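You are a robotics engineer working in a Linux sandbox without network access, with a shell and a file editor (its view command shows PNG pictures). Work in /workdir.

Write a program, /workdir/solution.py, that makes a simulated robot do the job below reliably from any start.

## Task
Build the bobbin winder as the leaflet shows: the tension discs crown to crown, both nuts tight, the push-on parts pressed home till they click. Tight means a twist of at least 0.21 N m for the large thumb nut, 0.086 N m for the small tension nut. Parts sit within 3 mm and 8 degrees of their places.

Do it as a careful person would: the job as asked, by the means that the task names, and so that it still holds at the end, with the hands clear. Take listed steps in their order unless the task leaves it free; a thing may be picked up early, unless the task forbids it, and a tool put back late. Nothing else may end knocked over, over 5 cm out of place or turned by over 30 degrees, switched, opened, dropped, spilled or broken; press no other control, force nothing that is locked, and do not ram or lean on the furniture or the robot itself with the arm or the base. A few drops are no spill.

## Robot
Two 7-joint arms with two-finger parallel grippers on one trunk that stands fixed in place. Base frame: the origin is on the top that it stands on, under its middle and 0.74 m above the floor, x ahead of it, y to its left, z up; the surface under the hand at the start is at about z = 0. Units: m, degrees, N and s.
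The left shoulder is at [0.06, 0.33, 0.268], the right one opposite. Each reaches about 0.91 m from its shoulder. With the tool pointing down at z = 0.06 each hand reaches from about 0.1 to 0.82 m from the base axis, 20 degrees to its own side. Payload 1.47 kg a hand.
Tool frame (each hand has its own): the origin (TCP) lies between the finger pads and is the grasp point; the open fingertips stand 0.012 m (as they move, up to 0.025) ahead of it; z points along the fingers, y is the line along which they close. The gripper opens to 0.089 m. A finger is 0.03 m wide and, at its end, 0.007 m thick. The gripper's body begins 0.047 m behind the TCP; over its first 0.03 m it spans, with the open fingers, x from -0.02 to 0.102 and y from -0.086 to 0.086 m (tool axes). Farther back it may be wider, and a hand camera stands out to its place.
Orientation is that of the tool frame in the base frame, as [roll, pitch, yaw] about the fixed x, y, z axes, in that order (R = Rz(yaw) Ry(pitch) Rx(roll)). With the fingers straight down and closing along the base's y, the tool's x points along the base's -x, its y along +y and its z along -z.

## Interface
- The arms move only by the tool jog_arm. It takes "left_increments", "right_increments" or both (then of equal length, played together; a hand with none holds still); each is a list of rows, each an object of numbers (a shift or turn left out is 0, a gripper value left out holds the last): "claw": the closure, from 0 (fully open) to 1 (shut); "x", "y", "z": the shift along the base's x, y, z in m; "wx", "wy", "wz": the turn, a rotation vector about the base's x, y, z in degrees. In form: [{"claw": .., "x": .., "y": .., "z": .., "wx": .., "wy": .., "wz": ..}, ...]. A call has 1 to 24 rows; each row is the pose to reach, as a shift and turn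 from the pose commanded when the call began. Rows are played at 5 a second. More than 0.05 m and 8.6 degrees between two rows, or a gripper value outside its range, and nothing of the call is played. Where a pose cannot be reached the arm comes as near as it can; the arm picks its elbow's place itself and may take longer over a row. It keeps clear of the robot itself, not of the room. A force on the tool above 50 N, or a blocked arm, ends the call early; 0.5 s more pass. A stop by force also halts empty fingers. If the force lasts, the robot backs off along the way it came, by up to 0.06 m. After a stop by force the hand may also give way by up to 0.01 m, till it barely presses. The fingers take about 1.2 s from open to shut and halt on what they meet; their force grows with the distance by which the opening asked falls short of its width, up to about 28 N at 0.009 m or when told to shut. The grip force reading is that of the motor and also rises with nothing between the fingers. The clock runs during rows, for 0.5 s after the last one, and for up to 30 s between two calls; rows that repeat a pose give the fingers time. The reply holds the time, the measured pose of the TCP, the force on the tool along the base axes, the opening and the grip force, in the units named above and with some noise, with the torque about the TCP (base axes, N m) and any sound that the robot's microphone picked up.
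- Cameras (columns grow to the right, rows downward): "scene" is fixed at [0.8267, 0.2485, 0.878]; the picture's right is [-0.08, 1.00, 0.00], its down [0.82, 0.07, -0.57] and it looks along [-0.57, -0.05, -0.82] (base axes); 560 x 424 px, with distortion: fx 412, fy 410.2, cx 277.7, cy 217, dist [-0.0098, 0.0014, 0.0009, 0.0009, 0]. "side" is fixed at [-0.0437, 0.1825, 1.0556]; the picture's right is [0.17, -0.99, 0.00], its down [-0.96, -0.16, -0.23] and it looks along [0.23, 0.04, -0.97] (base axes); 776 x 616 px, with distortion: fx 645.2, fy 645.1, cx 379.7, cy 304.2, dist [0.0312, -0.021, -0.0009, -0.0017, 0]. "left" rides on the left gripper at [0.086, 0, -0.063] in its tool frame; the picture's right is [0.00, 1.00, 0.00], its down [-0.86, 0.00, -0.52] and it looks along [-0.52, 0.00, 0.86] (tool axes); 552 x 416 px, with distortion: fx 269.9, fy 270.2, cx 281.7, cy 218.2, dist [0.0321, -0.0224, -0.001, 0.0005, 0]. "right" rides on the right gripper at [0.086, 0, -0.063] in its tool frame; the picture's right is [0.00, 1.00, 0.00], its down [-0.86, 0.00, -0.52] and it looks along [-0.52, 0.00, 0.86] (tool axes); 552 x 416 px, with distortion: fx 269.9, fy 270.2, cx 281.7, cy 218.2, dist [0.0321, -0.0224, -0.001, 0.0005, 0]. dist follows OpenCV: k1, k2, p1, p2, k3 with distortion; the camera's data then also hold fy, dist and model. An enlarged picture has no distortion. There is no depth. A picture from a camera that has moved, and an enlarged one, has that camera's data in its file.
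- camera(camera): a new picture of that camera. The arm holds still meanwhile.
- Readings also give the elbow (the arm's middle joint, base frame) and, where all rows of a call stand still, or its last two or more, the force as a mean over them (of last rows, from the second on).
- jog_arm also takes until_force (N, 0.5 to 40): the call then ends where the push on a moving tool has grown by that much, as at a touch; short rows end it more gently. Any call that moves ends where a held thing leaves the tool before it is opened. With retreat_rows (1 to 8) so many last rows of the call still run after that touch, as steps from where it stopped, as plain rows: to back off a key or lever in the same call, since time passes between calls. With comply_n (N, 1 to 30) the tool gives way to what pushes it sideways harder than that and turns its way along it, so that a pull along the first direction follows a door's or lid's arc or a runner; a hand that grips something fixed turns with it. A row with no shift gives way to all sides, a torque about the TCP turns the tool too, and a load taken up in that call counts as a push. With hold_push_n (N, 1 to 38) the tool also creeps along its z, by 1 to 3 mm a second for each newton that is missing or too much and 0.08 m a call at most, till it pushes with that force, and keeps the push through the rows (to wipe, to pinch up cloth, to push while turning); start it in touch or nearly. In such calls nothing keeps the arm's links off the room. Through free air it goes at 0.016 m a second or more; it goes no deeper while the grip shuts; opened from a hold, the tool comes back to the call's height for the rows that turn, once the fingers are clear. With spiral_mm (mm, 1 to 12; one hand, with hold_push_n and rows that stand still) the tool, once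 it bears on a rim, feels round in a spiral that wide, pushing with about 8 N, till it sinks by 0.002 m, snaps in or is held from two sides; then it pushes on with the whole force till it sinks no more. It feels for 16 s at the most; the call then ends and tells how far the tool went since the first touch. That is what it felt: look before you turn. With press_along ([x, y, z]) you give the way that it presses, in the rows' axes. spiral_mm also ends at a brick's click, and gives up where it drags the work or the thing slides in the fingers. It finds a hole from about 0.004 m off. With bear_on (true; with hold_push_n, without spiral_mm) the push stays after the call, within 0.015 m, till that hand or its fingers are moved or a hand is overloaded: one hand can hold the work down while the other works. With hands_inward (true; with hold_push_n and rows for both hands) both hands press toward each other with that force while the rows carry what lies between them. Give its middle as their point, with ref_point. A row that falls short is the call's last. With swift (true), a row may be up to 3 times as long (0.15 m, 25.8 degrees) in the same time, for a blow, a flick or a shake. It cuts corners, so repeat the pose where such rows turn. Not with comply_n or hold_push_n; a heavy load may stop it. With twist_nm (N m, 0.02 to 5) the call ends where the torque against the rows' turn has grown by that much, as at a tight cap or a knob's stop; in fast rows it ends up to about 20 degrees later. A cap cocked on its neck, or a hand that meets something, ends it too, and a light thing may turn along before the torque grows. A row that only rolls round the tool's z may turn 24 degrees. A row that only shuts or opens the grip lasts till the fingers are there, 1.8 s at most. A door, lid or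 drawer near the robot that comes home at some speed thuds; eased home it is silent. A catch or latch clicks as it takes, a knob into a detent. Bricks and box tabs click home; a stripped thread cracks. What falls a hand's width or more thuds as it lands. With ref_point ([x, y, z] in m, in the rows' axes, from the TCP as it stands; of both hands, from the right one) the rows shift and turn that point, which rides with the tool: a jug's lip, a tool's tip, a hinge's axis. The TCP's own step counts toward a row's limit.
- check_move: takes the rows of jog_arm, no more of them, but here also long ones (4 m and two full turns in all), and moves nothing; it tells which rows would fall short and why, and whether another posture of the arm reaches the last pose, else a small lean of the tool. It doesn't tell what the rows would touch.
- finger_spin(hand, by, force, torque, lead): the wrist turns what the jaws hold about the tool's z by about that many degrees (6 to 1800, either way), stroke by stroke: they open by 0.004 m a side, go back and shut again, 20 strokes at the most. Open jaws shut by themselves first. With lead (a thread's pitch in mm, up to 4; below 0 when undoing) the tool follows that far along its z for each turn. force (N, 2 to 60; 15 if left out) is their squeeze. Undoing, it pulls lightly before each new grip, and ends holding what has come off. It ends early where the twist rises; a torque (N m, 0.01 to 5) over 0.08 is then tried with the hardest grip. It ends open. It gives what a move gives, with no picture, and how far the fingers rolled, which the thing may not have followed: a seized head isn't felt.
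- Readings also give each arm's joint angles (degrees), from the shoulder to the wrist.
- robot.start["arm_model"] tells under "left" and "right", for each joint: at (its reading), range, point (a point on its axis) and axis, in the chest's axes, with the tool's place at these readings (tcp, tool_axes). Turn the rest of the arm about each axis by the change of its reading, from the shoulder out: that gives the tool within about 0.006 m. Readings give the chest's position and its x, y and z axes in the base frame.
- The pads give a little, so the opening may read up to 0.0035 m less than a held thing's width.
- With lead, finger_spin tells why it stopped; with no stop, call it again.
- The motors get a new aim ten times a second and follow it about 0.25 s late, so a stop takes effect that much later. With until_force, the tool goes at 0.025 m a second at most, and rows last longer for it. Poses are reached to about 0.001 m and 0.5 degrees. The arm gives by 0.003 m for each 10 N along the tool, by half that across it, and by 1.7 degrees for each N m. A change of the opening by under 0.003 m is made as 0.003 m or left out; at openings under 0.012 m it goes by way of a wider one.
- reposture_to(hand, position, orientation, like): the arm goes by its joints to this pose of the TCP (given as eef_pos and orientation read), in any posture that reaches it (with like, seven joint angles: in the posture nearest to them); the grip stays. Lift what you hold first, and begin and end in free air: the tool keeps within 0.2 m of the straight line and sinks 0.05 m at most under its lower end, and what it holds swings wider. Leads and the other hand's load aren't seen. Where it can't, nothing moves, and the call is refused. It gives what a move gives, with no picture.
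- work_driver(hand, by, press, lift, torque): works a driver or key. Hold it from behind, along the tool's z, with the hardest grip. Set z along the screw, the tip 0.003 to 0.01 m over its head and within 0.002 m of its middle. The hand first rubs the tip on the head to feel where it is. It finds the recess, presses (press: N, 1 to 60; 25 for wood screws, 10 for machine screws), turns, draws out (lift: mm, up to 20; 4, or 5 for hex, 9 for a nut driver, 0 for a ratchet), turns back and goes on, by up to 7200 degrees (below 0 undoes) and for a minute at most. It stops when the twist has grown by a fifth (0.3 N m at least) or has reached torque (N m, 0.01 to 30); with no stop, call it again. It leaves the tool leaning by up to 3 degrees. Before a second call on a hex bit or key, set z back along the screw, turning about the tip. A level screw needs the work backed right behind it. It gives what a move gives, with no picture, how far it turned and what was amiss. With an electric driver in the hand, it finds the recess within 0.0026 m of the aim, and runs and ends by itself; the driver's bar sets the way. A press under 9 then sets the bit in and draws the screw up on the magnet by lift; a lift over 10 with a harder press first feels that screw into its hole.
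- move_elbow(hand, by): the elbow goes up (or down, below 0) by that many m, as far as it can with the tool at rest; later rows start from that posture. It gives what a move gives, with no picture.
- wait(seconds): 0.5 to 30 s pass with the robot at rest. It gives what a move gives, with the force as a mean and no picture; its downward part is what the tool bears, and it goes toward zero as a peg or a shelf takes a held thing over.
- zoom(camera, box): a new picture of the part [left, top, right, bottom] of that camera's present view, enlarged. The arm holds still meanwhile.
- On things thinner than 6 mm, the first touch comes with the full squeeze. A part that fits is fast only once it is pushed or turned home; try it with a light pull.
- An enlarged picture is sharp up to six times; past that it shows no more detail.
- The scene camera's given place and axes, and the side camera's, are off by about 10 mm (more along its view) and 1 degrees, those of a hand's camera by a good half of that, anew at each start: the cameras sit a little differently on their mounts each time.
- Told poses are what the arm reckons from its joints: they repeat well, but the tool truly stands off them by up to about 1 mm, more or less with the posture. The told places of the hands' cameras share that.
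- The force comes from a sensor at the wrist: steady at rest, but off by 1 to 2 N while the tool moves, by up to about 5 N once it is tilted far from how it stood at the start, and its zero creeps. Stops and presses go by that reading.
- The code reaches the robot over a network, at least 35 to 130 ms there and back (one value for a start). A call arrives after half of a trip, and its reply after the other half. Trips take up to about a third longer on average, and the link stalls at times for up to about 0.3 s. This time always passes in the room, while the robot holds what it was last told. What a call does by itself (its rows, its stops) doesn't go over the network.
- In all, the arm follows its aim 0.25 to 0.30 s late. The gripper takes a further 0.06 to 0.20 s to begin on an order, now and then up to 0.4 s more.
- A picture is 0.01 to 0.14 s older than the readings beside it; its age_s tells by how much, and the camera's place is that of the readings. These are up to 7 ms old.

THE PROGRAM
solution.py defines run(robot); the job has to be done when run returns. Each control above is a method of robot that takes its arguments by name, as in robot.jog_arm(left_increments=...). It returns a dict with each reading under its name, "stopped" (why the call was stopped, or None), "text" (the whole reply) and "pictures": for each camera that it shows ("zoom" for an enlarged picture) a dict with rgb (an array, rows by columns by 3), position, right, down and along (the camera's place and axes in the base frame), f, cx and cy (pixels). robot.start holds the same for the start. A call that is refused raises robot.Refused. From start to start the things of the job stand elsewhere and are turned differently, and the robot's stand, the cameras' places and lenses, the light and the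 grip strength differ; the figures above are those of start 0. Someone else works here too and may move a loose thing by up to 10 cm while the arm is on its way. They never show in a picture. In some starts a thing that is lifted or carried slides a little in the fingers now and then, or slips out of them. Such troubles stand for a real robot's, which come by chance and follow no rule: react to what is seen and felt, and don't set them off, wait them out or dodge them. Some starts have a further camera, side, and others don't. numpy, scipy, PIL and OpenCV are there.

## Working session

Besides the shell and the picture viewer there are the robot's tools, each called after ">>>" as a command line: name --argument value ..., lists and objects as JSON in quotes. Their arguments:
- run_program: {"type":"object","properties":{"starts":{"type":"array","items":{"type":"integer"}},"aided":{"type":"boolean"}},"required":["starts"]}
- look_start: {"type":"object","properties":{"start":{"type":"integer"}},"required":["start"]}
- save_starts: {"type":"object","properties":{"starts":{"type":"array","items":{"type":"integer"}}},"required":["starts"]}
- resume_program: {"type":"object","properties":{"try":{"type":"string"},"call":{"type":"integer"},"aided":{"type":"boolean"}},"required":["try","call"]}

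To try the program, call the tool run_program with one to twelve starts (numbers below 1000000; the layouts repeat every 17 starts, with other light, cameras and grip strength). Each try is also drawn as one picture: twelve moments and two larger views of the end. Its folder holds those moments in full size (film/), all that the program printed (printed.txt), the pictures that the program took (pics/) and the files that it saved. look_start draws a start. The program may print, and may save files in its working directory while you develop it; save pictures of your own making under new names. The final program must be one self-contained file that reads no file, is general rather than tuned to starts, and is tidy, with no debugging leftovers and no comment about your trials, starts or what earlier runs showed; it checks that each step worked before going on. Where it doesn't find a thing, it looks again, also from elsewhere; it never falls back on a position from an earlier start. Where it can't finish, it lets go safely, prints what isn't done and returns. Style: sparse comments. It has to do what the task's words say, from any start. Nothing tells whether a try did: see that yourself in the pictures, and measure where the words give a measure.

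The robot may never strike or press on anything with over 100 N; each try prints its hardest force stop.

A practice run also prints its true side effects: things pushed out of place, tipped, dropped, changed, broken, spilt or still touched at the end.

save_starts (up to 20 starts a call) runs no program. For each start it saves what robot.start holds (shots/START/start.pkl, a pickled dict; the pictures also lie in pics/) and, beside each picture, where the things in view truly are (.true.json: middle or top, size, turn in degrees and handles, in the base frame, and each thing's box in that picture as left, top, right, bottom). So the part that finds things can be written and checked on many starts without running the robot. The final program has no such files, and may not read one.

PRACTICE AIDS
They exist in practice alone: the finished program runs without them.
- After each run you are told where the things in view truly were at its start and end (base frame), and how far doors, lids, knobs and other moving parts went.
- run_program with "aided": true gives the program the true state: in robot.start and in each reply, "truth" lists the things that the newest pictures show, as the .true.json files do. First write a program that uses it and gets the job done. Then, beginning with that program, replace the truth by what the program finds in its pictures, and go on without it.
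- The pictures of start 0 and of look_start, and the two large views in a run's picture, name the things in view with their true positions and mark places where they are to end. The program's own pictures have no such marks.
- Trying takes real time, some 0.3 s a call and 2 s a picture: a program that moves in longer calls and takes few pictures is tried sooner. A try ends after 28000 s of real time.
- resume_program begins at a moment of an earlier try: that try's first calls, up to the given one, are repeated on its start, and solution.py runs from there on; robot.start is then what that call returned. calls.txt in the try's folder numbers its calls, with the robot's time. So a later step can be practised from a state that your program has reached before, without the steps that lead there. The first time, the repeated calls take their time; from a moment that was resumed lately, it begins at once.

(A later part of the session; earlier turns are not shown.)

```bash
cd /workdir; cat src/00_head.py src/10_vision.py
```

```text
"""Builds the hand bobbin winder. Lengths are in mm, angles in degrees, poses are 4x4 frames."""
from collections import namedtuple

import cv2
import numpy as np
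from scipy.optimize import linear_sum_assignment
from scipy.spatial.transform import Rotation

X, Y, Z = np.eye(3)


class Trouble(Exception):
    """A step did not work out."""


class Impasse(Exception):
    """A step did not work out, and trying again will not help."""


def frame(at=(0, 0, 0), turn=(0, 0, 0)):
    pose = np.eye(4)
    pose[:3, :3] = Rotation.from_rotvec(np.array(turn, float), degrees=True).as_matrix()
    pose[:3, 3] = at
    return pose


def moved(pose, shift):
    return frame(shift) @ pose


def raised(poses, heights):
    poses = np.array(poses, float)
    poses[..., 2, 3] += heights
    return poses


def shifted(pose, x):
    """A pose moved by x[:3] and turned about its own origin by x[3:], both in base axes."""
    turned = frame(turn=x[3:6]) @ pose
    turned[:3, 3] = place_of(pose) + x[:3]
    return turned


def apply(pose, points):
    return np.asarray(points, float) @ pose[:3, :3].T + pose[:3, 3]


def inverse(pose):
    return np.linalg.inv(pose)


def place_of(pose):
    return pose[..., :3, 3]


def axis_of(pose):
    return pose[..., :3, 2]


def norm(vectors):
    return np.linalg.norm(vectors, axis=-1)


def unit(vectors):
    return vectors / (norm(vectors)[..., None] + 1e-12)


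def turn_between(start, end):
    return Rotation.from_matrix(end[:3, :3] @ start[:3, :3].T).as_rotvec(degrees=True)


def angle_between(a, b):
    return np.degrees(np.arctan2(norm(np.cross(a, b)), np.dot(a, b)))


def heading(vector):
    return np.degrees(np.arctan2(vector[1], vector[0]))


def tilt_of(pose):
    return angle_between(axis_of(pose), Z)


# ---------------------------------------------------------------- seeing

CAMERA_AT = np.array([86.0, 0, -63])
CAMERA = frame(CAMERA_AT, -31.15 * Y) @ frame(turn=90 * Z)
FINGER_HALF_WIDTH = 15


def tip_reach(width):
    """How far the fingertips stand ahead of the TCP at this opening."""
    return np.sqrt(55 ** 2 - (width / 2 - 9) ** 2) - 29.7


class Solid:
    """A body of revolution, given by its outline in (radius, height), counterclockwise."""
    GRAIN = 0.1

    def __init__(self, outline):
        self.outline = np.array(outline, float)
        self.radius, self.height = self.outline.max(0)
        self.sides = np.roll(self.outline, -1, 0) - self.outline
        self.normals = unit(self.sides[:, ::-1] * [1, -1])
        mask = np.zeros((int(self.height / self.GRAIN) + 9, int(self.radius / self.GRAIN) + 5), np.uint8)
        cv2.fillPoly(mask, [np.round(self.outline / self.GRAIN + [0, 4]).astype(np.int32)], 1)
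        self.mask = cv2.erode(mask, np.ones((3, 3), np.uint8)) > 0
        self.middle = (np.average(rows, weights=columns) - 4) * self.GRAIN * Z
        self.traced, self.stances = {}, self.find_stances()

    def find_stances(self):
        """The poses in which the body rests on a level, with its middle over the origin."""
        hull = cv2.convexHull(np.vstack([self.outline, self.outline * [-1, 1]]).astype(np.float32))[:, 0]
        found = []
        for a, b in zip(hull - self.middle[::2], np.roll(hull, -1, 0) - self.middle[::2]):
            along = unit(b - a)
            down = a - along * (a @ along)
            if down[0] > -1e-3 and -(a @ along) > 1 < b @ along and norm(b - a) > 0.3 * norm(down):
                tilt = np.degrees(np.arctan2(abs(down[0]), -down[1]))
                found.append(frame(norm(down) * Z, tilt * Y) @ frame(-self.middle))
        return sorted(found, key=lambda pose: -pose[2, 2])

    def edges(self, eye):
        """Points, tangents and lengths of the rims and silhouettes that face an eye."""
        sight = eye - self.middle
        key = (int(angle_between(sight, Z) / 1.5), round(8 * np.log(norm(sight))))
        if key not in self.traced:
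            slope = np.radians(1.5 * key[0] + 0.75)
            self.traced[key] = self.trace(self.middle + np.exp(key[1] / 8) * (np.sin(slope) * X + np.cos(slope) * Z))
        points, tangents, weights = self.traced[key]
        toward = unit(sight * [1, 1, 0] + 1e-6 * X)
        axes = np.array([toward, [-toward[1], toward[0], 0], Z])
        return points @ axes, tangents @ axes, weights

    def trace(self, eye):
        found = []
        for i, (r, z) in enumerate(self.outline):
            before, after, side = self.normals[i - 1], self.normals[i], self.sides[i]
            if r > 0.1:
                count = int(np.clip(4 * r, 24, 96))
                angles = np.arange(count) * 2 * np.pi / count
                out = np.c_[np.cos(angles), np.sin(angles), 0 * angles]
                rim = r * out + z * Z
                front = [((eye - rim) * (n[0] * out + n[1] * Z)).sum(1) > 0 for n in (before, after)]
                crease = 0.4 * (before @ after < 0.85)
                weight = (front[0] != front[1]) + crease * (front[0] & front[1])
                found.append((rim, np.cross(Z, out), weight * 2 * np.pi * r / count))
            cosine = (after[0] * r + after[1] * (z - eye[2])) / (after[0] * np.hypot(*eye[:2]) + 1e-9)
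            if abs(cosine) < 1 and r + side[0] / 2 > 0.1:
                count = int(norm(side) / 1.5) + 1
                line = self.outline[i] + (np.arange(count)[:, None] + 0.5) / count * side
                for angle in np.arctan2(eye[1], eye[0]) + np.arccos(cosine) * np.array([-1, 1]):
                    plane = np.array([[np.cos(angle), np.sin(angle), 0], Z])
                    found.append((line @ plane, np.tile(unit(side) @ plane, (count, 1)),
                                  np.full(count, norm(side) / count)))
        points, tangents, weights = (np.concatenate(part) for part in zip(*found))
        keep = np.flatnonzero(weights > 0)
        keep = keep[~self.blocks(points[keep], eye)]
        return points[keep], tangents[keep], weights[keep]

    def blocks(self, points, eye):
        """Whether the body lies between each point and the eye."""
        rays = unit(eye - points)
        nearest = ((self.height / 2 * Z - points) * rays).sum(1)
        span = np.hypot(self.radius, self.height / 2)
        first = np.maximum(nearest - span, 0.4)
        steps = first[:, None] + np.maximum(nearest + span - first, 0)[:, None] * np.linspace(0, 1, 80)
        x, y, z = (points.T[..., None] + rays.T[..., None] * steps) / self.GRAIN
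        rows = np.clip(z + 4.5, 0, self.mask.shape[0] - 1).astype(int)
        columns = np.minimum(np.sqrt(x * x + y * y) + 0.5, self.mask.shape[1] - 1).astype(int)
        return self.mask[rows, columns].any(1)


class Slab:
    """A flat board, with its origin in the middle of its top."""
    radius = 0

    def __init__(self, length, width, height):
        self.half, self.height = np.array([length, width, 0]) / 2, height

    def edges(self, eye):
        found = []
        for out, along in ((X, Y), (-X, Y), (Y, X), (-Y, X)):
            line = out * self.half + np.linspace(-0.92, 0.92, 40)[:, None] * along * self.half
            facing, length = (eye - line[0]) @ out > 0, along @ self.half / 40
            found.append((line, np.tile(along, (40, 1)), np.full(40, length * (0.3 if facing else 1))))
            if facing:
                found.append((line - self.height * Z, np.tile(along, (40, 1)), np.full(40, length / 2)))
        return [np.concatenate(part) for part in zip(*found)]

    def blocks(self, points, eye):
        return np.zeros(len(points), bool)


class View:
    """A pinhole picture; of a hand camera also with the tool's pose and opening."""

    def __init__(self, picture, mount=np.eye(4), tool=None, width=None):
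        self.rgb = np.asarray(picture['rgb'], np.float32)
        self.smooth = cv2.GaussianBlur(self.rgb, (0, 0), 0.9)
        self.f, self.centre = picture['f'], np.array([picture['cx'], picture['cy']])
        self.size = np.array(self.rgb.shape[1::-1])
        self.told = frame(1000 * np.asarray(picture['position']))
        axes = np.c_[picture['right'], picture['down'], picture['along']]
        self.told[:3, :3] = Rotation.from_matrix(axes).as_matrix()
        self.tool, self.width, self.maps = tool, width, None
        if tool is not None:
            self.tool = frame(place_of(tool))
            self.tool[:3, :3] = self.told[:3, :3] @ CAMERA[:3, :3].T
            self.told = self.tool @ CAMERA
        self.set_mount(mount)

    def set_mount(self, mount):
        self.pose = self.told @ mount
        self.eye, self.back = place_of(self.pose), inverse(self.pose)

    def pixels(self, local):
        return local[..., :2] / np.maximum(local[..., 2:], 1) * self.f + self.centre

    def project(self, points):
        return self.pixels(apply(self.back, points))

    def on_level(self, pixel, z):
        ray = self.pose[:3, :3] @ np.r_[(pixel - self.centre) / self.f, 1]
        return self.eye + ray * (z - self.eye[2]) / min(ray[2], -1e-3)

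    def scale_at(self, point):
        return self.f / apply(self.back, point)[2]

    def shows(self, points, margin=0):
        """Whether the points lie in the picture and not behind the camera's own fingers."""
        pixels = self.project(points)
        shown = ((pixels > 3 - margin) & (pixels < self.size - 4 + margin)).all(-1)
        if self.tool is not None:
            rays = apply(inverse(self.tool), points) - CAMERA_AT
            for x in np.linspace(-1, 1, 3) * FINGER_HALF_WIDTH:
                share = (x - CAMERA_AT[0]) / np.minimum(rays[..., 0], -1e-6)
                at = CAMERA_AT + share[..., None] * rays
                shown &= ~((share < 1) & (abs(at[..., 1]) > self.width / 2 + 1.5)
                           & (abs(at[..., 1]) < self.width / 2 + 14 + np.maximum(-at[..., 2], 0))
                           & (at[..., 2] < tip_reach(self.width) + 1))
        return shown

    def sample(self, pixels):
        grid = pixels.reshape(len(pixels), -1, 2).astype(np.float32)
        colours = cv2.remap(self.smooth, grid[..., 0], grid[..., 1], cv2.INTER_CUBIC, borderMode=cv2.BORDER_REPLICATE)
        return np.maximum(colours, 0).reshape(*pixels.shape[:-1], 3)

    def edge_offsets(self, pixels, normals, reach):
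        """Along each normal, the offset of the likeliest edge and how clear that edge is."""
        steps = np.arange(-reach - 1, reach + 1.01, 0.5)
        along = normals[:, ::-1] * [-1, 1]
        grid = (pixels[:, None, None] + steps[:, None, None] * normals[:, None, None]
                + np.array([-1.5, 0, 1.5])[:, None] * along[:, None, None])
        colours = self.sample(grid).mean(2)
        slope = norm(colours[:, 2:] - colours[:, :-2]) / (colours.mean((1, 2))[:, None] + 20)
        peak = (slope[:, 1:-1] >= slope[:, 2:]) & (slope[:, 1:-1] > slope[:, :-2])
        steps = steps[2:-2]
        best = (np.sqrt(slope[:, 1:-1]) * peak * np.exp(-0.5 * (steps / (0.6 * reach)) ** 2)).argmax(1)
        rows = np.arange(len(pixels))
        a, b, c = (slope[rows, best + k] for k in range(3))
        offsets = steps[best] + 0.5 * np.clip(0.5 * (a - c) / np.minimum(a - 2 * b + c, -1e-9), -1, 1)
        return offsets, np.clip((b - 0.03) / 0.06, 0, 1) * peak[rows, best]

    def outline(self, solid, pose, others=(), margin=0):
        """The visible edges of a body: its own points, their pixels, normals and lengths."""
        points, tangents, weights = solid.edges(apply(inverse(pose), self.eye))
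        world = apply(pose, points)
        keep = self.shows(world, margin)
        for other, other_pose in others:
            back = inverse(other_pose)
            keep[keep] = ~other.blocks(apply(back, world[keep]), apply(back, self.eye))
        pixels = self.project(world[keep])
        along = unit(self.project(apply(pose, points + 0.1 * tangents)[keep]) - pixels)
        return points[keep], pixels, along[:, ::-1] * [-1, 1], weights[keep]

    def support(self, solid, pose, others=(), slack=0.25):
        """The share of a body's outline that lies on edges, and the outline's length."""
        _, pixels, normals, weights = self.outline(solid, pose, others)
        if len(pixels) < 8:
            return 0.0, 0.0
        reach = max(1.2, slack * self.scale_at(place_of(pose)))
        offsets, clear = self.edge_offsets(pixels, normals, np.ceil(2 * reach))
        return float((weights * clear) @ (abs(offsets) < reach) / weights.sum()), float(weights.sum())

    def edge_maps(self):
        """For eight directions, how clearly each pixel of a coarse copy lies on an edge."""
        if self.maps is None:
            shrink = min(1, 2.2 / self.scale_at(self.on_level(self.size / 2, 10)))
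            small = cv2.GaussianBlur(cv2.resize(self.rgb, None, None, shrink, shrink, cv2.INTER_AREA), (0, 0), 0.7)
            dx, dy = (cv2.Sobel(np.log(small + 20), -1, *order, scale=1 / 8) for order in ((1, 0), (0, 1)))
            xx, xy, yy = (dx * dx).sum(2), (dx * dy).sum(2), (dy * dy).sum(2)
            floor, maps = 0.012 + 2 * np.median(np.sqrt(xx + yy)), []
            for angle in np.arange(8) * np.pi / 4:
                along = (xx - yy) * np.cos(angle) + 2 * xy * np.sin(angle)
                energy = np.maximum(along - 0.4 * (xx + yy), 0).astype(np.float32)
                maps.append(np.pad(cv2.GaussianBlur(energy / (energy + floor ** 2), (0, 0), 0.8) - 0.3, 120))
            self.maps = shrink, np.array(maps, np.float32)
        return self.maps

    def slide(self, solid, pose, reach, others=()):
        """Slides a body on its level to where most of its outline lies on edges; returns that length and the pose."""
        shrink, maps = self.edge_maps()
        middle = apply(pose, solid.middle)
        span = int(min(reach * self.scale_at(middle) * shrink, 59))
        _, pixels, normals, weights = self.outline(solid, pose, others, margin=span / shrink)
        if len(pixels) < 8:
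            return -np.inf, pose
        directions = np.round(np.arctan2(normals[:, 1], normals[:, 0]) * 8 / np.pi).astype(int) % 8
        columns, rows = np.round((pixels.T + 0.5) * shrink - 0.5).astype(int) + 120 - span
        windows = np.lib.stride_tricks.sliding_window_view(maps, (2 * span + 1,) * 2, (1, 2))
        scores = np.einsum('n,nij->ij', weights.astype(np.float32), windows[directions, rows, columns])
        row, column = np.unravel_index(scores.argmax(), scores.shape)
        shift = (np.array([column, row]) - span) / shrink
        return float(scores.max()), moved(pose, self.on_level(self.project(middle) + shift, middle[2]) - middle)

    def colours_in(self, solid, pose):
        """A sample of the pixels inside a body's outline."""
        mask = np.zeros(self.rgb.shape[:2], np.uint8)
        cv2.fillConvexPoly(mask, cv2.convexHull(self.outline(solid, pose, margin=300)[1].astype(np.int32)), 1)
        return self.smooth[mask > 0][::7]

    def from_above(self, base, us, vs, z=0, hidden=None):
        """The picture laid onto a level, on a grid of a frame, and where the picture shows that level."""
        grid = apply(base, np.dstack([*np.meshgrid(us, vs), np.zeros((len(vs), len(us)))]))
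        grid[..., 2] = z
        return self.sample(self.project(grid)), self.shows(grid) & (True if hidden is None else ~hidden(grid))


def fit(bodies, start, sigma, reaches, others=()):
    """Moves the parameters x till the outlines of bodies(x) = [(view, solid, pose), ...] lie on edges."""
    start, x = np.array(start, float), np.array(start, float)
    prior = np.diag(1 / np.array(sigma, float) ** 2)
    for reach in reaches:
        matches, listed = [], bodies(x)
        for index, (view, solid, pose) in enumerate(listed):
            near = [(s, p) for v, s, p in listed if v is view and p is not pose] + list(others)
            near = [(s, p) for s, p in near if norm(place_of(p - pose)[:2]) < s.radius + solid.radius + s.height]
            points, pixels, normals, weights = view.outline(solid, pose, near)
            if len(points):
                scale = view.scale_at(place_of(pose))
                span = max(2.5, np.ceil(reach * scale))
                offsets, clear = view.edge_offsets(pixels, normals, span)
                matches.append((index, points, normals, pixels + normals * offsets[:, None],
                                weights * clear, np.full(len(points), span)))
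        if not matches:
            break

        def misses(values):
            now = bodies(values)
            return np.concatenate([((now[i][0].project(apply(now[i][2], points)) - goal) * normals).sum(1)
                                   for i, points, normals, goal, _, _ in matches])

        weights, spans = (np.concatenate([match[k] for match in matches]) for k in (4, 5))
        miss = misses(x)
        slopes = np.array([(misses(x + 1e-3 * e) - miss) / 1e-3 for e in np.eye(len(x))]).T
        step = np.zeros(len(x))
        for _ in range(8):
            trust = 2 * weights / spans ** 2 / (1 + ((miss + slopes @ step) / (0.35 * spans)) ** 2) ** 2
            step = -np.linalg.solve(slopes.T @ (slopes * trust[:, None]) + prior,
                                    slopes.T @ (trust * miss) + prior @ (x - start))
        x = x + step
    return x


def fit_from_afar(bodies, start, sigma, reach):
    """Like fit, but looks for each body by itself within this reach and goes by those that agree."""
    start, sigma, found = np.array(start, float), np.array(sigma, float), []
    for index, (view, solid, pose) in enumerate(bodies(start)):
        score, pose = view.slide(solid, pose, reach)
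        if score > 2:
            found.append((index, view.project(apply(pose, solid.middle)), view.scale_at(place_of(pose))))

    def misses(x):
        now = bodies(x)
        return np.array([(now[i][0].project(apply(now[i][2], now[i][1].middle)) - pixel) / scale
                         for i, pixel, scale in found]).reshape(-1, 2)

    x = start
    for slack in np.geomspace(reach, 1.5, 12):
        miss = misses(x)
        trust = np.repeat(1 / (1 + (norm(miss) / slack) ** 2) ** 2, 2)
        slopes = np.array([(misses(x + 1e-3 * e) - miss).ravel() / 1e-3 for e in np.eye(len(x))])
        x = x - np.linalg.solve(slopes * trust @ slopes.T + np.diag(sigma ** -2),
                                slopes * trust @ miss.ravel() + (x - start) / sigma ** 2)
    return x


def find_dark_slab(view, slab, z, hidden=None):
    """The contrast and pose of the best rectangle of this size that is darker than what lies round it."""
    middle, half = view.on_level(view.size / 2, z), 200
    grain = np.clip(1.5 / view.scale_at(middle), 1.5, 3.5)
    steps = np.arange(-half, half + 1) * grain
    image, shown = view.from_above(frame(middle), steps, steps, z, hidden)
    light = np.where(shown, np.log(image[..., :2].mean(2) + 8), np.nan).astype(np.float32)
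    a, b = np.round(slab.half[:2] / grain).astype(int)
    best = (-1, None)
    for yaw in np.arange(0, 180, 2.0):
        warp = cv2.getRotationMatrix2D((half, half), yaw, 1)
        turned = cv2.warpAffine(light, warp, light.shape, borderValue=np.nan)
        score = 0
        for axis, offset, length in ((1, a, (1, 2 * b)), (0, b, (2 * a, 1))):
            for side in (-1, 1):
                rise = np.roll(turned, -side * (offset + 4), axis) - np.roll(turned, -side * (offset - 2), axis)
                score = score + cv2.blur(np.nan_to_num(np.clip(rise, -0.2, 0.5)), length) * max(length)
        score = cv2.GaussianBlur(score / (2 * (a + b)), (0, 0), 1.5)
        row, column = np.unravel_index(score.argmax(), score.shape)
        if score[row, column] > best[0]:
            best = (float(score[row, column]), frame(middle, yaw * Z) @ frame((steps[column], steps[row], 0)))
    return best


def round_spots(view, size):
    """Pixels where edges of all directions gather within about size pixels; the strongest first."""
    light = np.log(view.smooth + 25)
    dx, dy = (cv2.Sobel(light, -1, *order, scale=1 / 8) for order in ((1, 0), (0, 1)))
    strength = np.sqrt((dx * dx + dy * dy).sum(2))
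    floor = 2.5 * np.median(strength)
    gain = np.clip((strength - floor) / (floor + 0.02), 0, 1) / (strength ** 2 + 1e-9)
    xx, xy, yy = (cv2.GaussianBlur((a * b).sum(2) * gain, (0, 0), size) for a, b in ((dx, dx), (dx, dy), (dy, dy)))
    least = (xx + yy) / 2 - np.hypot((xx - yy) / 2, xy)
    window = np.ones((int(2.5 * size) | 1,) * 2, np.uint8)
    rows, columns = np.nonzero((least == cv2.dilate(least, window)) & (least > 0.015))
    return np.c_[columns, rows][np.argsort(-least[rows, columns])]
```

```bash
cd /workdir; cat src/20_arm.py src/30_kit.py
```

```text
# ---------------------------------------------------------------- moving

Block = namedtuple('Block', 'pose half rounding')
Option = namedtuple('Option', 'cost hand tag pose hover joints low_joints')
FULL_OPENING = 89
NOTHING = np.zeros((0, 4))
JOINT_STIFFNESS = np.array([790, 1140, 1140, 1540, 450, 550, 220])  # N m a radian

# Spheres round the links of the right arm as it stands straight up: link, x, y, z from its foot, radius.
ARM_SPHERES = np.array([
    [0, 15, 0, 62, 64], [0, 0, 0, 120, 50], [1, 0, 0, 180, 50], [1, 0, 0, 225, 50], [1, 0, -4, 268, 54],
    [2, 0, 76, 268, 50], [2, 0, 80, 320, 46], [2, 0, 76, 378, 48], [2, 0, 0, 380, 50], [2, 0, 0, 445, 46],
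    [3, 5, 0, 500, 46], [3, 52, 5, 561, 48], [4, 52, -70, 561, 44], [4, 20, -75, 605, 40],
    [4, -20, -70, 655, 44], [4, -25, 0, 660, 46], [4, -25, 0, 715, 42], [5, -25, 0, 760, 42],
    [5, -25, -35, 800, 38], [5, -25, -65, 850, 34], [5, -25, -62, 904, 42], [6, -25, 0, 904, 42],
    [6, -65, 0, 905, 42], [6, -101, 0, 890, 44], [6, -101, 0, 950, 42]], float)
ARM_LINK = ARM_SPHERES[:, 0].astype(int)


def cylinder(foot, radius, height):
    return Block(foot @ frame(height / 2 * Z), (0, 0, height / 2), radius)


def box(base, low, high):
    low, high = np.array(low, float), np.array(high, float)
    return Block(base @ frame((low + high) / 2), (high - low) / 2, 0)


MAST = [cylinder(frame(), 50, 45), cylinder(frame(), 38, 92), box(frame(), (-120, -25, 88), (72, 25, 108)),
        cylinder(frame((0, 0, 100), -16.7 * Y), 21, 800), box(frame(), (-330, -110, 820), (-100, 110, 1000))]


def distances(blocks, spheres):
    """The gap from each sphere (x, y, z, radius) to the nearest of the blocks."""
    gaps, centres = np.full(spheres.shape[:-1], 150.0), spheres[..., :3].reshape(-1, 3)
    low, high = centres.min(0, initial=1e4) - 150, centres.max(0, initial=-1e4) + 150
    for pose, half, rounding in blocks:
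        if norm(np.clip(place_of(pose), low, high) - place_of(pose)) > sum(half) + rounding:
            continue
        local = abs((spheres[..., :3] - place_of(pose)) @ pose[:3, :3]) - half
        x, y, z = np.moveaxis(local, -1, 0)
        across = np.hypot(np.maximum(x, 0), np.maximum(y, 0)) + np.minimum(np.maximum(x, y), 0) - rounding
        outside = np.hypot(np.maximum(across, 0), np.maximum(z, 0))
        gaps = np.minimum(gaps, outside + np.minimum(np.maximum(across, z), 0))
    return gaps - spheres[..., 3]


def carried(poses, spheres):
    centres = np.einsum('nij,kj->nki', poses[:, :3, :3], spheres[:, :3]) + place_of(poses)[:, None]
    return np.concatenate([centres, np.broadcast_to(spheres[:, 3:], (*centres.shape[:2], 1))], -1)


def sphere_gap(a, b):
    gaps = norm(a[:, :, None, :3] - b[:, None, :, :3]) - a[:, :, None, 3] - b[:, None, :, 3]
    return gaps.min((1, 2))


def finger_spheres(width):
    tip, y = tip_reach(width), width / 2
    half = [(x, y + 3.5, tip - back, 3.5) for x in (-11.5, -4, 4, 11.5) for back in (3.5, 12)]
    half += [(x, y + 6, tip - back, 6) for x in (-9.5, 0, 9.5) for back in (23, 35)]
    half += [(x, y + out, tip - 0.5, 0.5) for x in (-14.5, 14.5) for out in (0.5, 6.5)]
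    return np.vstack([half, np.array(half) * [1, -1, 1, 1]])


def palm_spheres(width):
    tip, y = tip_reach(width), width / 2
    half = [(0, y + 10, tip - 43, 12), (0, y + 25, tip - 53, 12), (0, y + 38, tip - 65, 13), (0, 31, -59, 24),
            (14, 43, -46, 10), (-14, 43, -46, 10), (14, 16, -46, 10), (-14, 16, -46, 10), (0, 24, -90, 32),
            (0, 16, -122, 40)]
    middle = [(0, 0, -59, 24), (0, 0, -160, 44), (-42, 0, -88, 22), (-42, 0, -106, 22), (92, 0, -72, 27),
              (70, 0, -96, 11), (52, 0, -110, 11), (0, -48, -152, 14)]
    return np.vstack([half, np.array(half) * [1, -1, 1, 1], middle])


def length_of(postures):
    """About how far the hand travels through these postures."""
    return (abs(np.diff(postures, axis=0)) @ [600, 600, 450, 450, 250, 250, 110]).sum()


def downward(yaw, tilt=0):
    """Fingers down with the camera toward yaw; a positive tilt lowers the camera."""
    return frame(turn=yaw * Z) @ frame(turn=tilt * Y) @ frame(turn=180 * X)


class Hand:
    """One arm: its kinematics, its latest readings and what is known of its camera."""

    def __init__(self, start, side):
        model = start['arm_model'][side]
        chest = 1000 * np.array(start['chest position'])
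        self.side, self.limits = side, np.radians(model['range']) + [0.07, -0.07]
        self.points, self.axes = 1000 * np.array(model['point']) + chest, unit(np.array(model['axis'], float))
        tool = frame(1000 * np.array(model['tcp']) + chest)
        tool[:3, :3] = Rotation.from_matrix(np.array(model['tool_axes']).T).as_matrix()
        upright = self.links(-np.radians([model['at']]))[0]
        self.tool = upright[7] @ tool
        self.points = np.array([apply(link, point) for link, point in zip(upright, self.points)])
        self.axes = np.array([link[:3, :3] @ axis for link, axis in zip(upright, self.axes)])
        self.foot, self.sense = self.points[0] * [1, 1, 0], np.sign(self.axes[0, 2])
        self.shape = np.c_[ARM_SPHERES[:, 1:4] * [1, self.sense, 1] + self.foot, ARM_SPHERES[:, 4]]
        self.mount, self.plate, self.hover = np.eye(4), None, 0
        self.empty()
        self.read(start)
        self.aim = self.pose

    def empty(self):
        self.held, self.held_width, self.grip, self.came_from, self.load = None, 0, None, None, NOTHING

    def read(self, reply):
        if self.side + '_eef_pos' in reply:
            self.pose = frame(1000 * np.array(reply[self.side + '_eef_pos']))
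            self.pose[:3, :3] = Rotation.from_euler('xyz', reply[self.side + '_orientation'], True).as_matrix()
            self.joints = np.radians(reply[self.side + '_joint angles'])
            self.width = 1000 * reply[self.side + '_width']
            self.force = np.array(reply[self.side + '_contact_force'])
            self.torque = np.array(reply[self.side + '_ft_torque'])

    def links(self, joints):
        links = np.tile(np.eye(4), (len(joints), 8, 1, 1))
        for j in range(7):
            cross, step = np.cross(np.eye(3), self.axes[j]), links[:, j + 1]
            angle = joints[:, j, None, None]
            step[:, :3, :3] += np.sin(angle) * cross + (1 - np.cos(angle)) * (cross @ cross)
            step[:, :3, 3] = self.points[j] - step[:, :3, :3] @ self.points[j]
            links[:, j + 1] = links[:, j] @ step
        return links

    def tools(self, joints):
        return self.links(joints)[:, 7] @ self.tool

    def spheres(self, joints):
        links = self.links(joints)[:, ARM_LINK]
        centres = np.einsum('nkij,kj->nki', links[..., :3, :3], self.shape[:, :3]) + place_of(links)
        return np.concatenate([centres, np.broadcast_to(self.shape[:, 3:], (*centres.shape[:2], 1))], -1)

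    def hinges(self, links, points):
        """Each joint's axis, and how fast it moves a point that rides on the tool."""
        axes = np.einsum('njab,jb->nja', links[:, :7, :3, :3], self.axes)
        pivots = np.einsum('njab,jb->nja', links[:, :7, :3, :3], self.points) + place_of(links[:, :7])
        return axes, np.cross(axes, points[:, None] - pivots)

    def give(self):
        """How the tool shifts and turns for each newton that pushes it up."""
        (axes,), (speeds,) = self.hinges(self.links(self.joints[None]), place_of(self.pose)[None])
        angles, along = speeds[:, 2] / 1000 / JOINT_STIFFNESS, axis_of(self.pose)
        return np.r_[angles @ speeds + 0.11 * Z + 0.17 * along[2] * along, np.degrees(angles @ axes)]

    def solve(self, poses, joints, swivel=None, rounds=30):
        """Joint angles for the poses, from a first guess, and which of them got there."""
        joints = np.array(joints, float)
        for count in range(rounds):
            links = self.links(joints)
            tools = links[:, 7] @ self.tool
            turn = Rotation.from_matrix(poses[:, :3, :3] @ tools[:, :3, :3].transpose(0, 2, 1)).as_rotvec()
            error = np.c_[place_of(poses - tools) / 300, turn]
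            axes, speeds = self.hinges(links, place_of(tools))
            slopes = np.concatenate([speeds / 300, axes], 2)
            step = np.zeros_like(joints)
            if swivel is not None and count < rounds - 6:
                step[:, 2] = 0.7 * (swivel - joints[:, 2])
            rest = error - np.einsum('nj,njk->nk', step, slopes)
            step += (slopes @ np.linalg.solve(slopes.transpose(0, 2, 1) @ slopes + 1e-3 * np.eye(6), rest[..., None]))[..., 0]
            joints += step * np.minimum(1, 0.5 / (abs(step).max(1, keepdims=True) + 1e-9))
            joints[:, :6] = np.clip(joints[:, :6], *self.limits[:6].T)
            joints[:, 6] = (joints[:, 6] + np.pi) % (2 * np.pi) - np.pi
        return joints, (norm(error) < 3e-3) & (abs(joints[:, 6]) < self.limits[6, 1])

    def postures(self, poses, swivel):
        wrist = place_of(poses) - 240 * axis_of(poses) - self.foot
        guess = np.tile([0, -0.2, 0, 1.9, 0, 1.4, 0], (len(poses), 1))
        guess[:, 0] = self.sense * np.arctan2(wrist[:, 1], wrist[:, 0]) - 0.8 * swivel
        guess[:, 2] = swivel
        tools = self.tools(guess)
        guess[:, 6] = np.sign(self.axes[6] @ axis_of(self.tool)) * np.arctan2(
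            (poses[:, :3, 0] * tools[:, :3, 1]).sum(1), (poses[:, :3, 0] * tools[:, :3, 0]).sum(1))
        return self.solve(poses, guess, swivel)


class Rig:
    """The robot's controls, with moves planned round the things that are known."""

    def __init__(self, robot):
        self.robot, self.busy, self.snaps, self.still = robot, None, 0, False
        self.hands = [Hand(robot.start, side) for side in ('left', 'right')]
        self.things = {'bench': [box(frame(), (-2000, -2000, -200), (2000, 2000, 0))], 'mast': MAST,
                       'feet': [block for hand in self.hands for block in (
                           cylinder(frame(hand.foot), 64, 12), cylinder(frame(hand.foot + (15, 0, 20)), 64, 80),
                           box(frame(hand.foot), (-110, -30, 0), (0, 30, 55)))]}
        self.random, self.last_seen = np.random.default_rng(0), {}

    def other(self, hand):
        return self.hands[hand is self.hands[0]]

    def call(self, control, **arguments):
        try:
            reply = getattr(self.robot, control)(**arguments)
        except self.robot.Refused as refusal:
            raise Trouble(f'{control} was refused: {refusal}') from refusal
        self.still = control in ('wait', 'zoom')
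        self.snaps += any(line.startswith('heard') and ('snap' in line or 'click' in line)
                          for line in reply['text'].splitlines())
        for hand in self.hands:
            hand.read(reply)
        return reply

    def blocks(self, skip=()):
        return [block for name, blocks in self.things.items() if name not in skip for block in blocks]

    def hand_room(self, poses, width, load=NOTHING, near=(), held=()):
        """The room round a hand; its fingers may touch the things in near, and all of it those in held."""
        fine = carried(poses, np.vstack([finger_spheres(width), load]))
        return np.minimum(distances(self.blocks((*near, *held)), fine).min(1),
                          distances(self.blocks(held), carried(poses, palm_spheres(width))).min(1))

    def arm_room(self, hand, joints, width, other_joints=None):
        """The room between an arm and the things, and between it and the robot itself."""
        links, other = hand.spheres(joints), self.other(hand)
        palm = carried(hand.tools(joints), np.vstack([palm_spheres(width), finger_spheres(width)[::7], hand.load]))
        outer = np.concatenate([links[:, ARM_LINK >= 5], palm], 1)
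        moving = np.concatenate([links[:, ARM_LINK >= 2], palm], 1)
        rest = other.spheres(other.joints[None])[:, ARM_LINK < 2] if other_joints is None else self.body(other, other_joints)
        things = distances(self.blocks(('feet',)), links[:, ARM_LINK >= 2]).min(1) - 10
        return things, np.minimum(sphere_gap(outer, links[:, ARM_LINK <= 2]), sphere_gap(moving, rest))

    def body(self, hand, joints):
        joints = np.atleast_2d(joints)
        hand_shape = np.vstack([palm_spheres(FULL_OPENING), finger_spheres(FULL_OPENING)[::7]])
        return np.concatenate([hand.spheres(joints), carried(hand.tools(joints), hand_shape)], 1)

    def options(self, hand, poses, width, rise=0, costs=0, near=(), held=()):
        """The poses that a hand can take, coming straight down from rise above them; the best first."""
        poses = np.array(poses).reshape(-1, 4, 4)
        costs, rise = np.broadcast_to(costs, len(poses)), np.broadcast_to(rise, len(poses))
        room, found = np.where(norm(place_of(poses) - hand.foot) < 900, 150.0, 0), []
        for share in np.linspace(0, 1, 1 + int(np.ceil(rise.max(initial=0) / 15))):
            index = np.flatnonzero(room > 0.5)
            room[index] = np.minimum(room[index], self.hand_room(raised(poses, share * rise)[index], width, near=near, held=held))
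        index = np.flatnonzero(room > 0.5)
        for swivel in (0, -0.7, 0.7) if len(index) else ():
            hovers = raised(poses, rise)[index]
            high, reached = hand.postures(hovers, swivel)
            low, reached_low = hand.solve(poses[index], high, rounds=8)
            gaps = np.min([*self.arm_room(hand, high, width), *self.arm_room(hand, low, width)], 0)
            strain = np.maximum(abs(low - hand.limits.mean(1)) - np.diff(hand.limits).T / 2 + 0.3, 0).sum(1)
            cost = (costs[index] + 4 * np.exp(-room[index] / 4) + 4 * np.exp(-np.maximum(gaps, -20) / 15) + 4 * strain
                    + 0.3 * abs(high - hand.joints).max(1) + 0.4 * abs(swivel)
                    + (norm(place_of(hovers) - hand.foot) / 620) ** 6)
            good = reached & reached_low & (gaps > -8) & (abs(high - low).max(1) < 1)
            found += [Option(cost[k], hand, index[k], poses[index[k]], hovers[k], high[k], low[k])
                      for k in np.flatnonzero(good)]
        return sorted(found, key=lambda option: option.cost)

    def route(self, hand, goal):
        """Postures that lead to the goal, as low as the things between allow."""
        def room(joints):
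            things, robot = self.arm_room(hand, joints, hand.width, self.other(hand).joints)
            return np.c_[self.hand_room(hand.tools(joints), hand.width, hand.load), things, robot]

        def free(a, b):
            sweep = np.linspace(a, b, int(length_of([a, b]) / 18) + 2)
            return all((room(part) >= need).all() for part in (sweep[::4], sweep))

        ends = np.array([hand.joints, goal])
        need = np.minimum(room(ends).min(0) - 1.5, [12, 10, 15])
        if free(*ends):
            return [goal]
        poses, trees = hand.tools(ends), [[ends[:1]], [ends[1:]]]
        for lift in (25, 55, 90, 140, 220):
            heights = np.maximum(poses[:, 2, 3].min() + lift - poses[:, 2, 3], 0)
            stops, reached = hand.solve(raised(poses, heights), ends, rounds=12)
< truncated lines 274-305 >
...se hand.pose
        self.check_hold(hand, reply)
        return arrived

    def travel(self, hand, goal, pose=None):
        """Takes the arm to a posture through free air; tells whether it got there."""
        stops = self.route(hand, goal)
        return stops is not None and all(
            min(abs(joints - hand.joints).max(), abs(joints - goal).max()) < 0.02 or self.swing(hand, joints)
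            for joints in stops[:-1]) and self.swing(hand, goal, pose)

    def check_hold(self, hand, reply):
        if hand.held and (hand.width < 0.6 * hand.held_width or 'left the tool' in (reply['stopped'] or '')):
            name, self.last_seen[hand.held] = hand.held, place_of(hand.pose @ hand.grip)
            hand.empty()
            raise Trouble(f'the {name} slipped out of the fingers')

    def make_room(self, hand, postures):
        """Parks the other arm out of the way of these postures; tells whether they are clear."""
        other, busy = self.other(hand), self.body(hand, postures).reshape(1, -1, 4)

        def gap(joints):
            return sphere_gap(self.body(other, joints)[:, 5:], busy)[0]

        if gap(other.joints) < 50:
            poses = [moved(downward(yaw + turn), other.foot + apply(frame(turn=yaw * Z), (reach, 0, height)))
                     for yaw in np.sign(other.foot[1]) * np.arange(-60, 121, 15)
                     for reach, height in ((200, 330), (270, 420), (360, 380)) for turn in range(0, 360, 90)]
            options = [option for option in self.options(other, poses, other.width)[:150]
                       if gap(option.joints) > gap(other.joints) + 8]
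            options.sort(key=lambda option: option.cost + 9 * np.exp(-gap(option.joints) / 50))
            any(self.travel(other, option.joints) for option in options[:12:3])
        return gap(other.joints) > -5

    def reach(self, options, tries=6):
        """Goes to the hover of the first option that works out, and returns that option."""
        failed = []
        for option in options:
            hand = option.hand
            if any(hand is tried.hand and abs(option.joints - tried.joints).max() < 0.4 for tried in failed):
                continue
            postures = np.vstack([np.linspace(hand.joints, option.joints, 6), option.low_joints])
            if ((self.make_room(hand, postures) or self.make_room(hand, postures[-2:]))
                    and self.travel(hand, option.joints, option.hover) and self.can_jog(hand, option.pose)):
                self.busy, hand.hover = hand, option.hover[2, 3]
                return option
            failed.append(option)
            if len(failed) == tries:
                break
        return None

    def rows(self, hand, target, width=None, step=40):
        shift, turn = place_of(target - hand.aim), turn_between(hand.aim, target)
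        count = int(np.clip(np.ceil(max(norm(shift) / step, norm(turn) / 8)), 1, 22))
        claw = {} if width is None else {'claw': float(np.clip(1 - width / FULL_OPENING, 0, 1))}
        return [dict(zip(('x', 'y', 'z', 'wx', 'wy', 'wz'), (np.r_[shift / 1000, turn] * k / count).tolist()), **claw)
                for k in range(1, count + 1)]

    def can_jog(self, hand, target):
        if norm(place_of(target - hand.pose)) < 3:
            return True
        reply = self.robot.check_move(**{hand.side + '_increments': self.rows(hand, target)})
        return 'fall short' not in reply['text']

    def jog(self, hand, target, width=None, step=40, dwell=0, **manner):
        """Moves straight to a target; tells whether something stopped the move."""
        rows = self.rows(hand, target, width, step)
        reply = self.call('jog_arm', **{hand.side + '_increments': (rows + rows[-1:] * dwell)[:24]}, **manner)
        if reply['stopped']:
            way = unit(place_of(target - hand.aim))
            target = moved(target, way * (way @ place_of(hand.pose - target)))
        slack = 3 + 0.6 * norm(hand.force)
        astray = norm(place_of(hand.pose - target)) > slack or norm(turn_between(hand.pose, target)) > slack
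        hand.aim = hand.pose if astray else target
        self.check_hold(hand, reply)
        return bool(reply['stopped'])

    def set_jaws(self, hand, width):
        self.jog(hand, hand.aim, width, dwell=1)

    def withdraw(self, hand):
        """Goes straight up to the height from which the hand came down."""
        if hand.hover > hand.aim[2, 3] + 1:
            self.jog(hand, raised(hand.aim, hand.hover - hand.aim[2, 3]))

    def ease(self, hand, target, home, floor, limit, twist=0, slow_to=0):
        """Works a hand down the axis of `home`, where the thing that it pushes lies when the tool is at the target.

        The steps are short down to the height slow_to and wherever there is a push. They allow for the arm's give and
        yield to side forces, and a thing that sticks is twisted to and fro. It ends at the height floor, at a snap,
        or stuck under more than limit(height) newtons, and returns the height.
        """
        grip, rest, give, snaps = inverse(target) @ home, hand.force, hand.give(), self.snaps
        drift, before = np.zeros(6), np.inf
        for count in range(70):
            (*astray, height), push = place_of(inverse(home) @ hand.pose @ grip), hand.force - rest
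            stuck, before = push[2] > 2 and before - height < 0.6, height
            #L log('   ease h %.2f' % height, 'off', np.array(astray), 'F', push, 'drift', drift[:2], 'rot', turn_between(target, hand.pose), 'w %.1f' % hand.width, 'stuck' * int(stuck))
            if height < floor + 0.3 or self.snaps > snaps or push[2] > (limit(height) if stuck else 43):
                break
            drift[:2] = np.clip(drift[:2] + 0.12 * push[:2] - 0.5 * home[:2, :2] @ astray, -3, 3)
            free = push[2] < 2 and slow_to > height > max(floor, 0) + 7
            step = height - max(floor, 0) - 3 if free else min(2 - 0.5 * stuck, height - floor)
            level = place_of(inverse(home) @ hand.aim @ grip)[2] - step
            pose = home @ frame(level * Z, (stuck and push[2] > 5) * (-1) ** count * twist * Z) @ inverse(grip)
            sag = give * [1, 1, 0, 1, 1, 1] * (max(push[2], 0) + stuck * step / give[2])
            if not free:
                self.jog(hand, shifted(pose, drift - sag), dwell=1)
            elif self.jog(hand, shifted(pose, drift), step=4, until_force=4):
                slow_to = place_of(inverse(home) @ hand.pose @ grip)[2] - 4
        if norm(push) > 3:
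            self.jog(hand, shifted(home @ frame(height * Z) @ inverse(grip), drift), step=4)
        return height

    def zoom(self, hand, point, span):
        """A picture, about span mm high, of a point as the hand's camera sees it now."""
        if not self.still:
            self.call('wait', seconds=0.5)
        picture = self.robot.start['pictures'][hand.side]
        size = np.array(np.shape(picture['rgb'])[1::-1])
        local = apply(inverse(hand.pose @ CAMERA @ hand.mount), point)
        depth = max(local[2], 20)
        half = size / 2 * np.clip(span * picture['f'] / depth / size[1], 1 / 6, 0.99)
        middle = np.clip(local[:2] / depth * picture['f'] + (picture['cx'], picture['cy']), half + 1, size - half - 1)
        reply = self.call('zoom', camera=hand.side, box=np.r_[middle - half, middle + half].round().astype(int).tolist())
        return View(reply['pictures']['zoom'], hand.mount, hand.pose, hand.width)

    def in_sight(self, eyes, point, skip=()):
        """The least gap between the lines of sight to a point and the things in the way."""
        rays = np.atleast_2d(np.array(eyes) - point)
        line = np.atleast_2d(point)[:, None] + rays[:, None] * np.linspace(0.1, 0.8, 22)[:, None]
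        line = np.concatenate([line, np.zeros((*line.shape[:2], 1))], -1)
        columns = [cylinder(frame(hand.foot), 52, 320) for hand in self.hands]
        return distances(self.blocks(('bench', 'plate', 'board', *skip)) + columns, line).min(1)


# ---------------------------------------------------------------- the kit

TOP = 12  # height of the plate and of the peg board
PLATE, BOARD = Slab(268.6, 122.6, TOP), Slab(159.6, 159.6, TOP)
PEG_PITCH, PEG_SHOULDER = 55, 20
LEAFLET_WIDTH, LEAFLET_HEIGHT, LEAFLET_SLOPE = 420, 310, 60
SITES = {'axle': (-70, 0), 'pin': (-0.6, 0), 'post': (52, -32), 'guide hole': (52, 35), 'spool hole': (105, 12)}
CRANK_RADIUS, CRANK_FOOT = 42, 9.2


def ring(bore, radius, height, inner, outer):
    return Solid([(bore, inner), (bore + inner, 0), (radius - outer, 0), (radius, outer), (radius, height - outer),
                  (radius - outer, height), (bore + inner, height), (bore, height - inner)])


def stud(collar, shoulder, radius, height, chamfer):
    return Solid([(0, 0), (collar, 0), (collar, shoulder - 0.5), (collar - 0.5, shoulder), (radius, shoulder),
                  (radius, height - chamfer), (radius - chamfer, height), (0, height)])


def upside_down(solid):
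    return Solid((solid.outline * [1, -1] + [0, solid.height])[::-1])


HOLE = Solid([(0, 0), (3.45, 0), (3.45, 0.02), (0, 0.02)])
SCREW = Solid([(0, 0), (4.5, 0), (4.5, 1), (3.7, 2), (0, 2)])
CRANK_PIN = Solid([(0, 0), (3, 0), (3, 15.4), (2, 16.4), (0, 16.4)])
FIXTURES = {'axle': stud(12, 6, 4, 44, 1.5), 'pin': stud(8, 4, 3, 17.5, 1), 'post': stud(7.5, 12, 3, 46, 1.3),
            'guide hole': HOLE, 'spool hole': HOLE}
SCREWS = [(u, v, 0) for u in (-124.2, 124.2) for v in (-51.1, 51.1)]
DISC = Solid([(3.33, 0), (13, 0), (13, 1.5), (10, 2.63), (7, 3.45), (3.33, 4)])

BUSH = ring(4.25, 8, 24.3, 1, 1)
SPINDLE = Solid([(0, 0), (12.1, 0), (12.5, 0.4), (12.5, 1.4), (12, 1.9), (9, 1.9), (9, 20.9), (8, 21.9), (2.9, 21.9),
                 (2.9, 34.9), (1.9, 35.9), (0, 35.9)])
BOBBIN = Solid([(3.1, 0), (10.2, 0), (10.2, 1.2), (4.8, 1.2), (4.8, 10.3), (10.2, 10.3), (10.2, 11.5), (3.5, 11.5),
                (3.1, 11.1)])
WHEEL = Solid([(8.26, 1), (9.26, 0), (53.5, 0), (55, 1.5), (55, 7.7), (53.5, 9.2), (50.8, 9.2), (50.75, 9.15),
               (49.6, 9.15), (49.55, 9.2), (16, 9.2), (16, 21.6), (15.4, 22.2), (8.76, 22.2), (8.26, 21.7)])
THUMB_NUT = Solid([(4.3, 0), (9, 0), (9, 3), (14, 3), (14, 14.5), (13.5, 15), (4.9, 15), (4.3, 14.4)])
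KNOB = Solid([(0, 0), (8.2, 0), (9, 0.8), (9, 17.5), (10.5, 23), (10.5, 30), (9.7, 32.4), (7.5, 34), (0, 34)])
GUIDE_POST = Solid([(0, 0), (2, 0), (3, 1), (3, 8), (7, 8), (7, 24), (4.2, 27), (4.2, 29), (7, 32), (7, 39.5),
                    (6.2, 41), (4.5, 42), (0, 42)])
SPOOL_PIN = Solid([(0, 0), (2, 0), (3, 1), (3, 8), (9, 8), (9, 15.2), (8.2, 16), (3.25, 16), (3.25, 85), (2.25, 86),
                   (0, 86)])
SPOOL = Solid([(3.7, 0), (13.5, 0), (13.5, 4.1), (10.5, 4.1), (12.5, 8), (12.5, 47.5), (10.5, 51.4), (13.5, 51.4),
               (13.5, 55.5), (3.7, 55.5)])
STOPPER = Solid([(3.2, 0), (14, 0), (14, 2.3), (13.5, 2.8), (8, 2.8), (8, 12.3), (7.3, 13), (4, 13), (3.2, 12.2)])

# The jaws take a part by a width at a height, their tips that much deeper.
Hold = namedtuple('Hold', 'width height depth')

# The parts in the leaflet's order. Each slides a way along its host, till its foot is seat above the host's foot.
Part = namedtuple('Part', 'solid tint holds host way seat')
PARTS = {
    'bush': Part(BUSH, 'brass', [Hold(16, 17, 8)], 'axle', 38, 6),
    'spindle': Part(SPINDLE, 'steel', [Hold(18, 17, 10)], 'pin', 13.5, 4),
    'tyre': Part(ring(9.17, 14, 8, 1, 1.6), 'black', [Hold(28, 4, 3)], 'spindle', 19.9, 2),
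    'bobbin': Part(BOBBIN, 'steel', [Hold(20.4, 6, 6)], 'spindle', 13.9, 22),
    'wheel': Part(WHEEL, 'red', [Hold(32, 17, 5.5)], 'bush', 23.9, 0.4),
    'washer': Part(ring(4.34, 12.5, 2.4, 0.6, 0.5), 'steel', [Hold(25, 1.2, 4)], 'axle', 13.7, 30.3),
    'large nut': Part(THUMB_NUT, 'brass', [Hold(28, 9, 5)], 'axle', 11.3, 32.7),
    'knob': Part(KNOB, 'wood', [Hold(21, 26, 8)], 'crank pin', 16.4, 0),
    'lower disc': Part(DISC, 'steel', [Hold(26, 0.8, 4)], 'post', 34, 12),
    'upper disc': Part(upside_down(DISC), 'steel', [Hold(26, 3.2, 4)], 'post', 30, 16),
    'spring': Part(ring(4.8, 6.3, 14.2, 0.5, 0.5), 'black', [Hold(12.6, 9, 6)], 'post', 26, 20),
    'small nut': Part(ring(3.3, 10.4, 12, 0.6, 0.5), 'black', [Hold(20.8, 7, 4.5)], 'post', 12, 34),
    'guide post': Part(GUIDE_POST, 'white', [Hold(14, 35, 16)], 'guide hole', 8, -8),
    'spool pin': Part(SPOOL_PIN, 'steel', [Hold(6.5, 44, 16)], 'spool hole', 8, -8),
    'felt': Part(ring(3.9, 16, 4, 0.7, 0.5), 'red', [Hold(32, 2, 4)], 'spool pin', 70, 16),
    'spool': Part(SPOOL, 'green', [Hold(27, 52, 12)], 'spool pin', 66, 20),
    'stopper': Part(STOPPER, 'blue', [Hold(16, 9, 4.5), Hold(28, 1.4, 4)], 'spool pin', 10.5, 75.5)}
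REVERSIBLE = ('bush', 'tyre', 'bobbin', 'washer', 'spring', 'small nut', 'felt', 'spool')
PUSH_ON = ('tyre', 'knob', 'guide post', 'spool pin', 'stopper')
NUTS = {'large nut': (1.25, 0.21), 'small nut': (1.0, 0.086)}  # pitch and least twist in N m

# Ranges of log(red / green), log(blue / green) and log(green).
TINTS = {'brass': ((0, 0.9), (-4, -0.6), (0, 9)), 'wood': ((0.2, 0.6), (-0.85, -0.35), (3.6, 9)),
         'red': ((0.55, 4), (-0.6, 0.3), (0, 9)), 'green': ((-4, -0.2), (-0.5, 0.2), (0, 9)),
         'blue': ((-4, 0), (0.25, 4), (0, 9)), 'black': ((-0.3, 0.35), (-0.35, 0.25), (0, 3.9)),
         'steel': ((-0.2, 0.4), (-0.35, 0.2), (3.5, 9)), 'white': ((-0.2, 0.3), (-0.3, 0.2), (3.8, 9))}


def tint_share(colours, tint):
    light = np.log(colours.reshape(-1, 3) + 10)
    hues, (low, high) = np.c_[light[:, ::2] - light[:, 1:2], light[:, 1]], np.transpose(TINTS[tint])
    return ((hues > low) & (hues < high)).all(1).sum() / max(len(hues), 1)


def on_plate(plate, site, height=0):
    return plate @ frame((*SITES[site], height))


def plate_bodies(plate):
    return ([(solid, on_plate(plate, site)) for site, solid in FIXTURES.items()]
            + [(SCREW, plate @ frame(at)) for at in SCREWS])


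def blocks_of(solid, pose):
    """Upright cylinders that fill a body."""
    levels = np.unique(solid.outline[:, 1])
    radii = [np.flatnonzero(solid.mask[int((a + b) / 2 / solid.GRAIN) + 4]).max(initial=0) * solid.GRAIN + 0.3
             for a, b in zip(levels, levels[1:])]
    runs = []
    for low, high, radius in zip(levels, levels[1:], radii):
        if runs and abs(radius - runs[-1][2]) < 2.5:
            runs[-1] = (runs[-1][0], high, max(radius, runs[-1][2]))
        else:
            runs.append((low, high, radius))
    return [cylinder(pose @ frame(low * Z), radius, high - low) for low, high, radius in runs]


def crank_of(wheel):
    return wheel @ frame((CRANK_RADIUS, 0, CRANK_FOOT))


def bodies_of(name, pose):
    return [(PARTS[name].solid, pose)] + [(CRANK_PIN, crank_of(pose))] * (name == 'wheel')


def skin_of(solid):
    """Small spheres over the outside of a body."""
    return np.array([(r * np.cos(angle), r * np.sin(angle), z, 1) for r, z in solid.outline
                     for angle in np.linspace(0, 2 * np.pi, int(np.clip(r, 8, 24)), False)])
```

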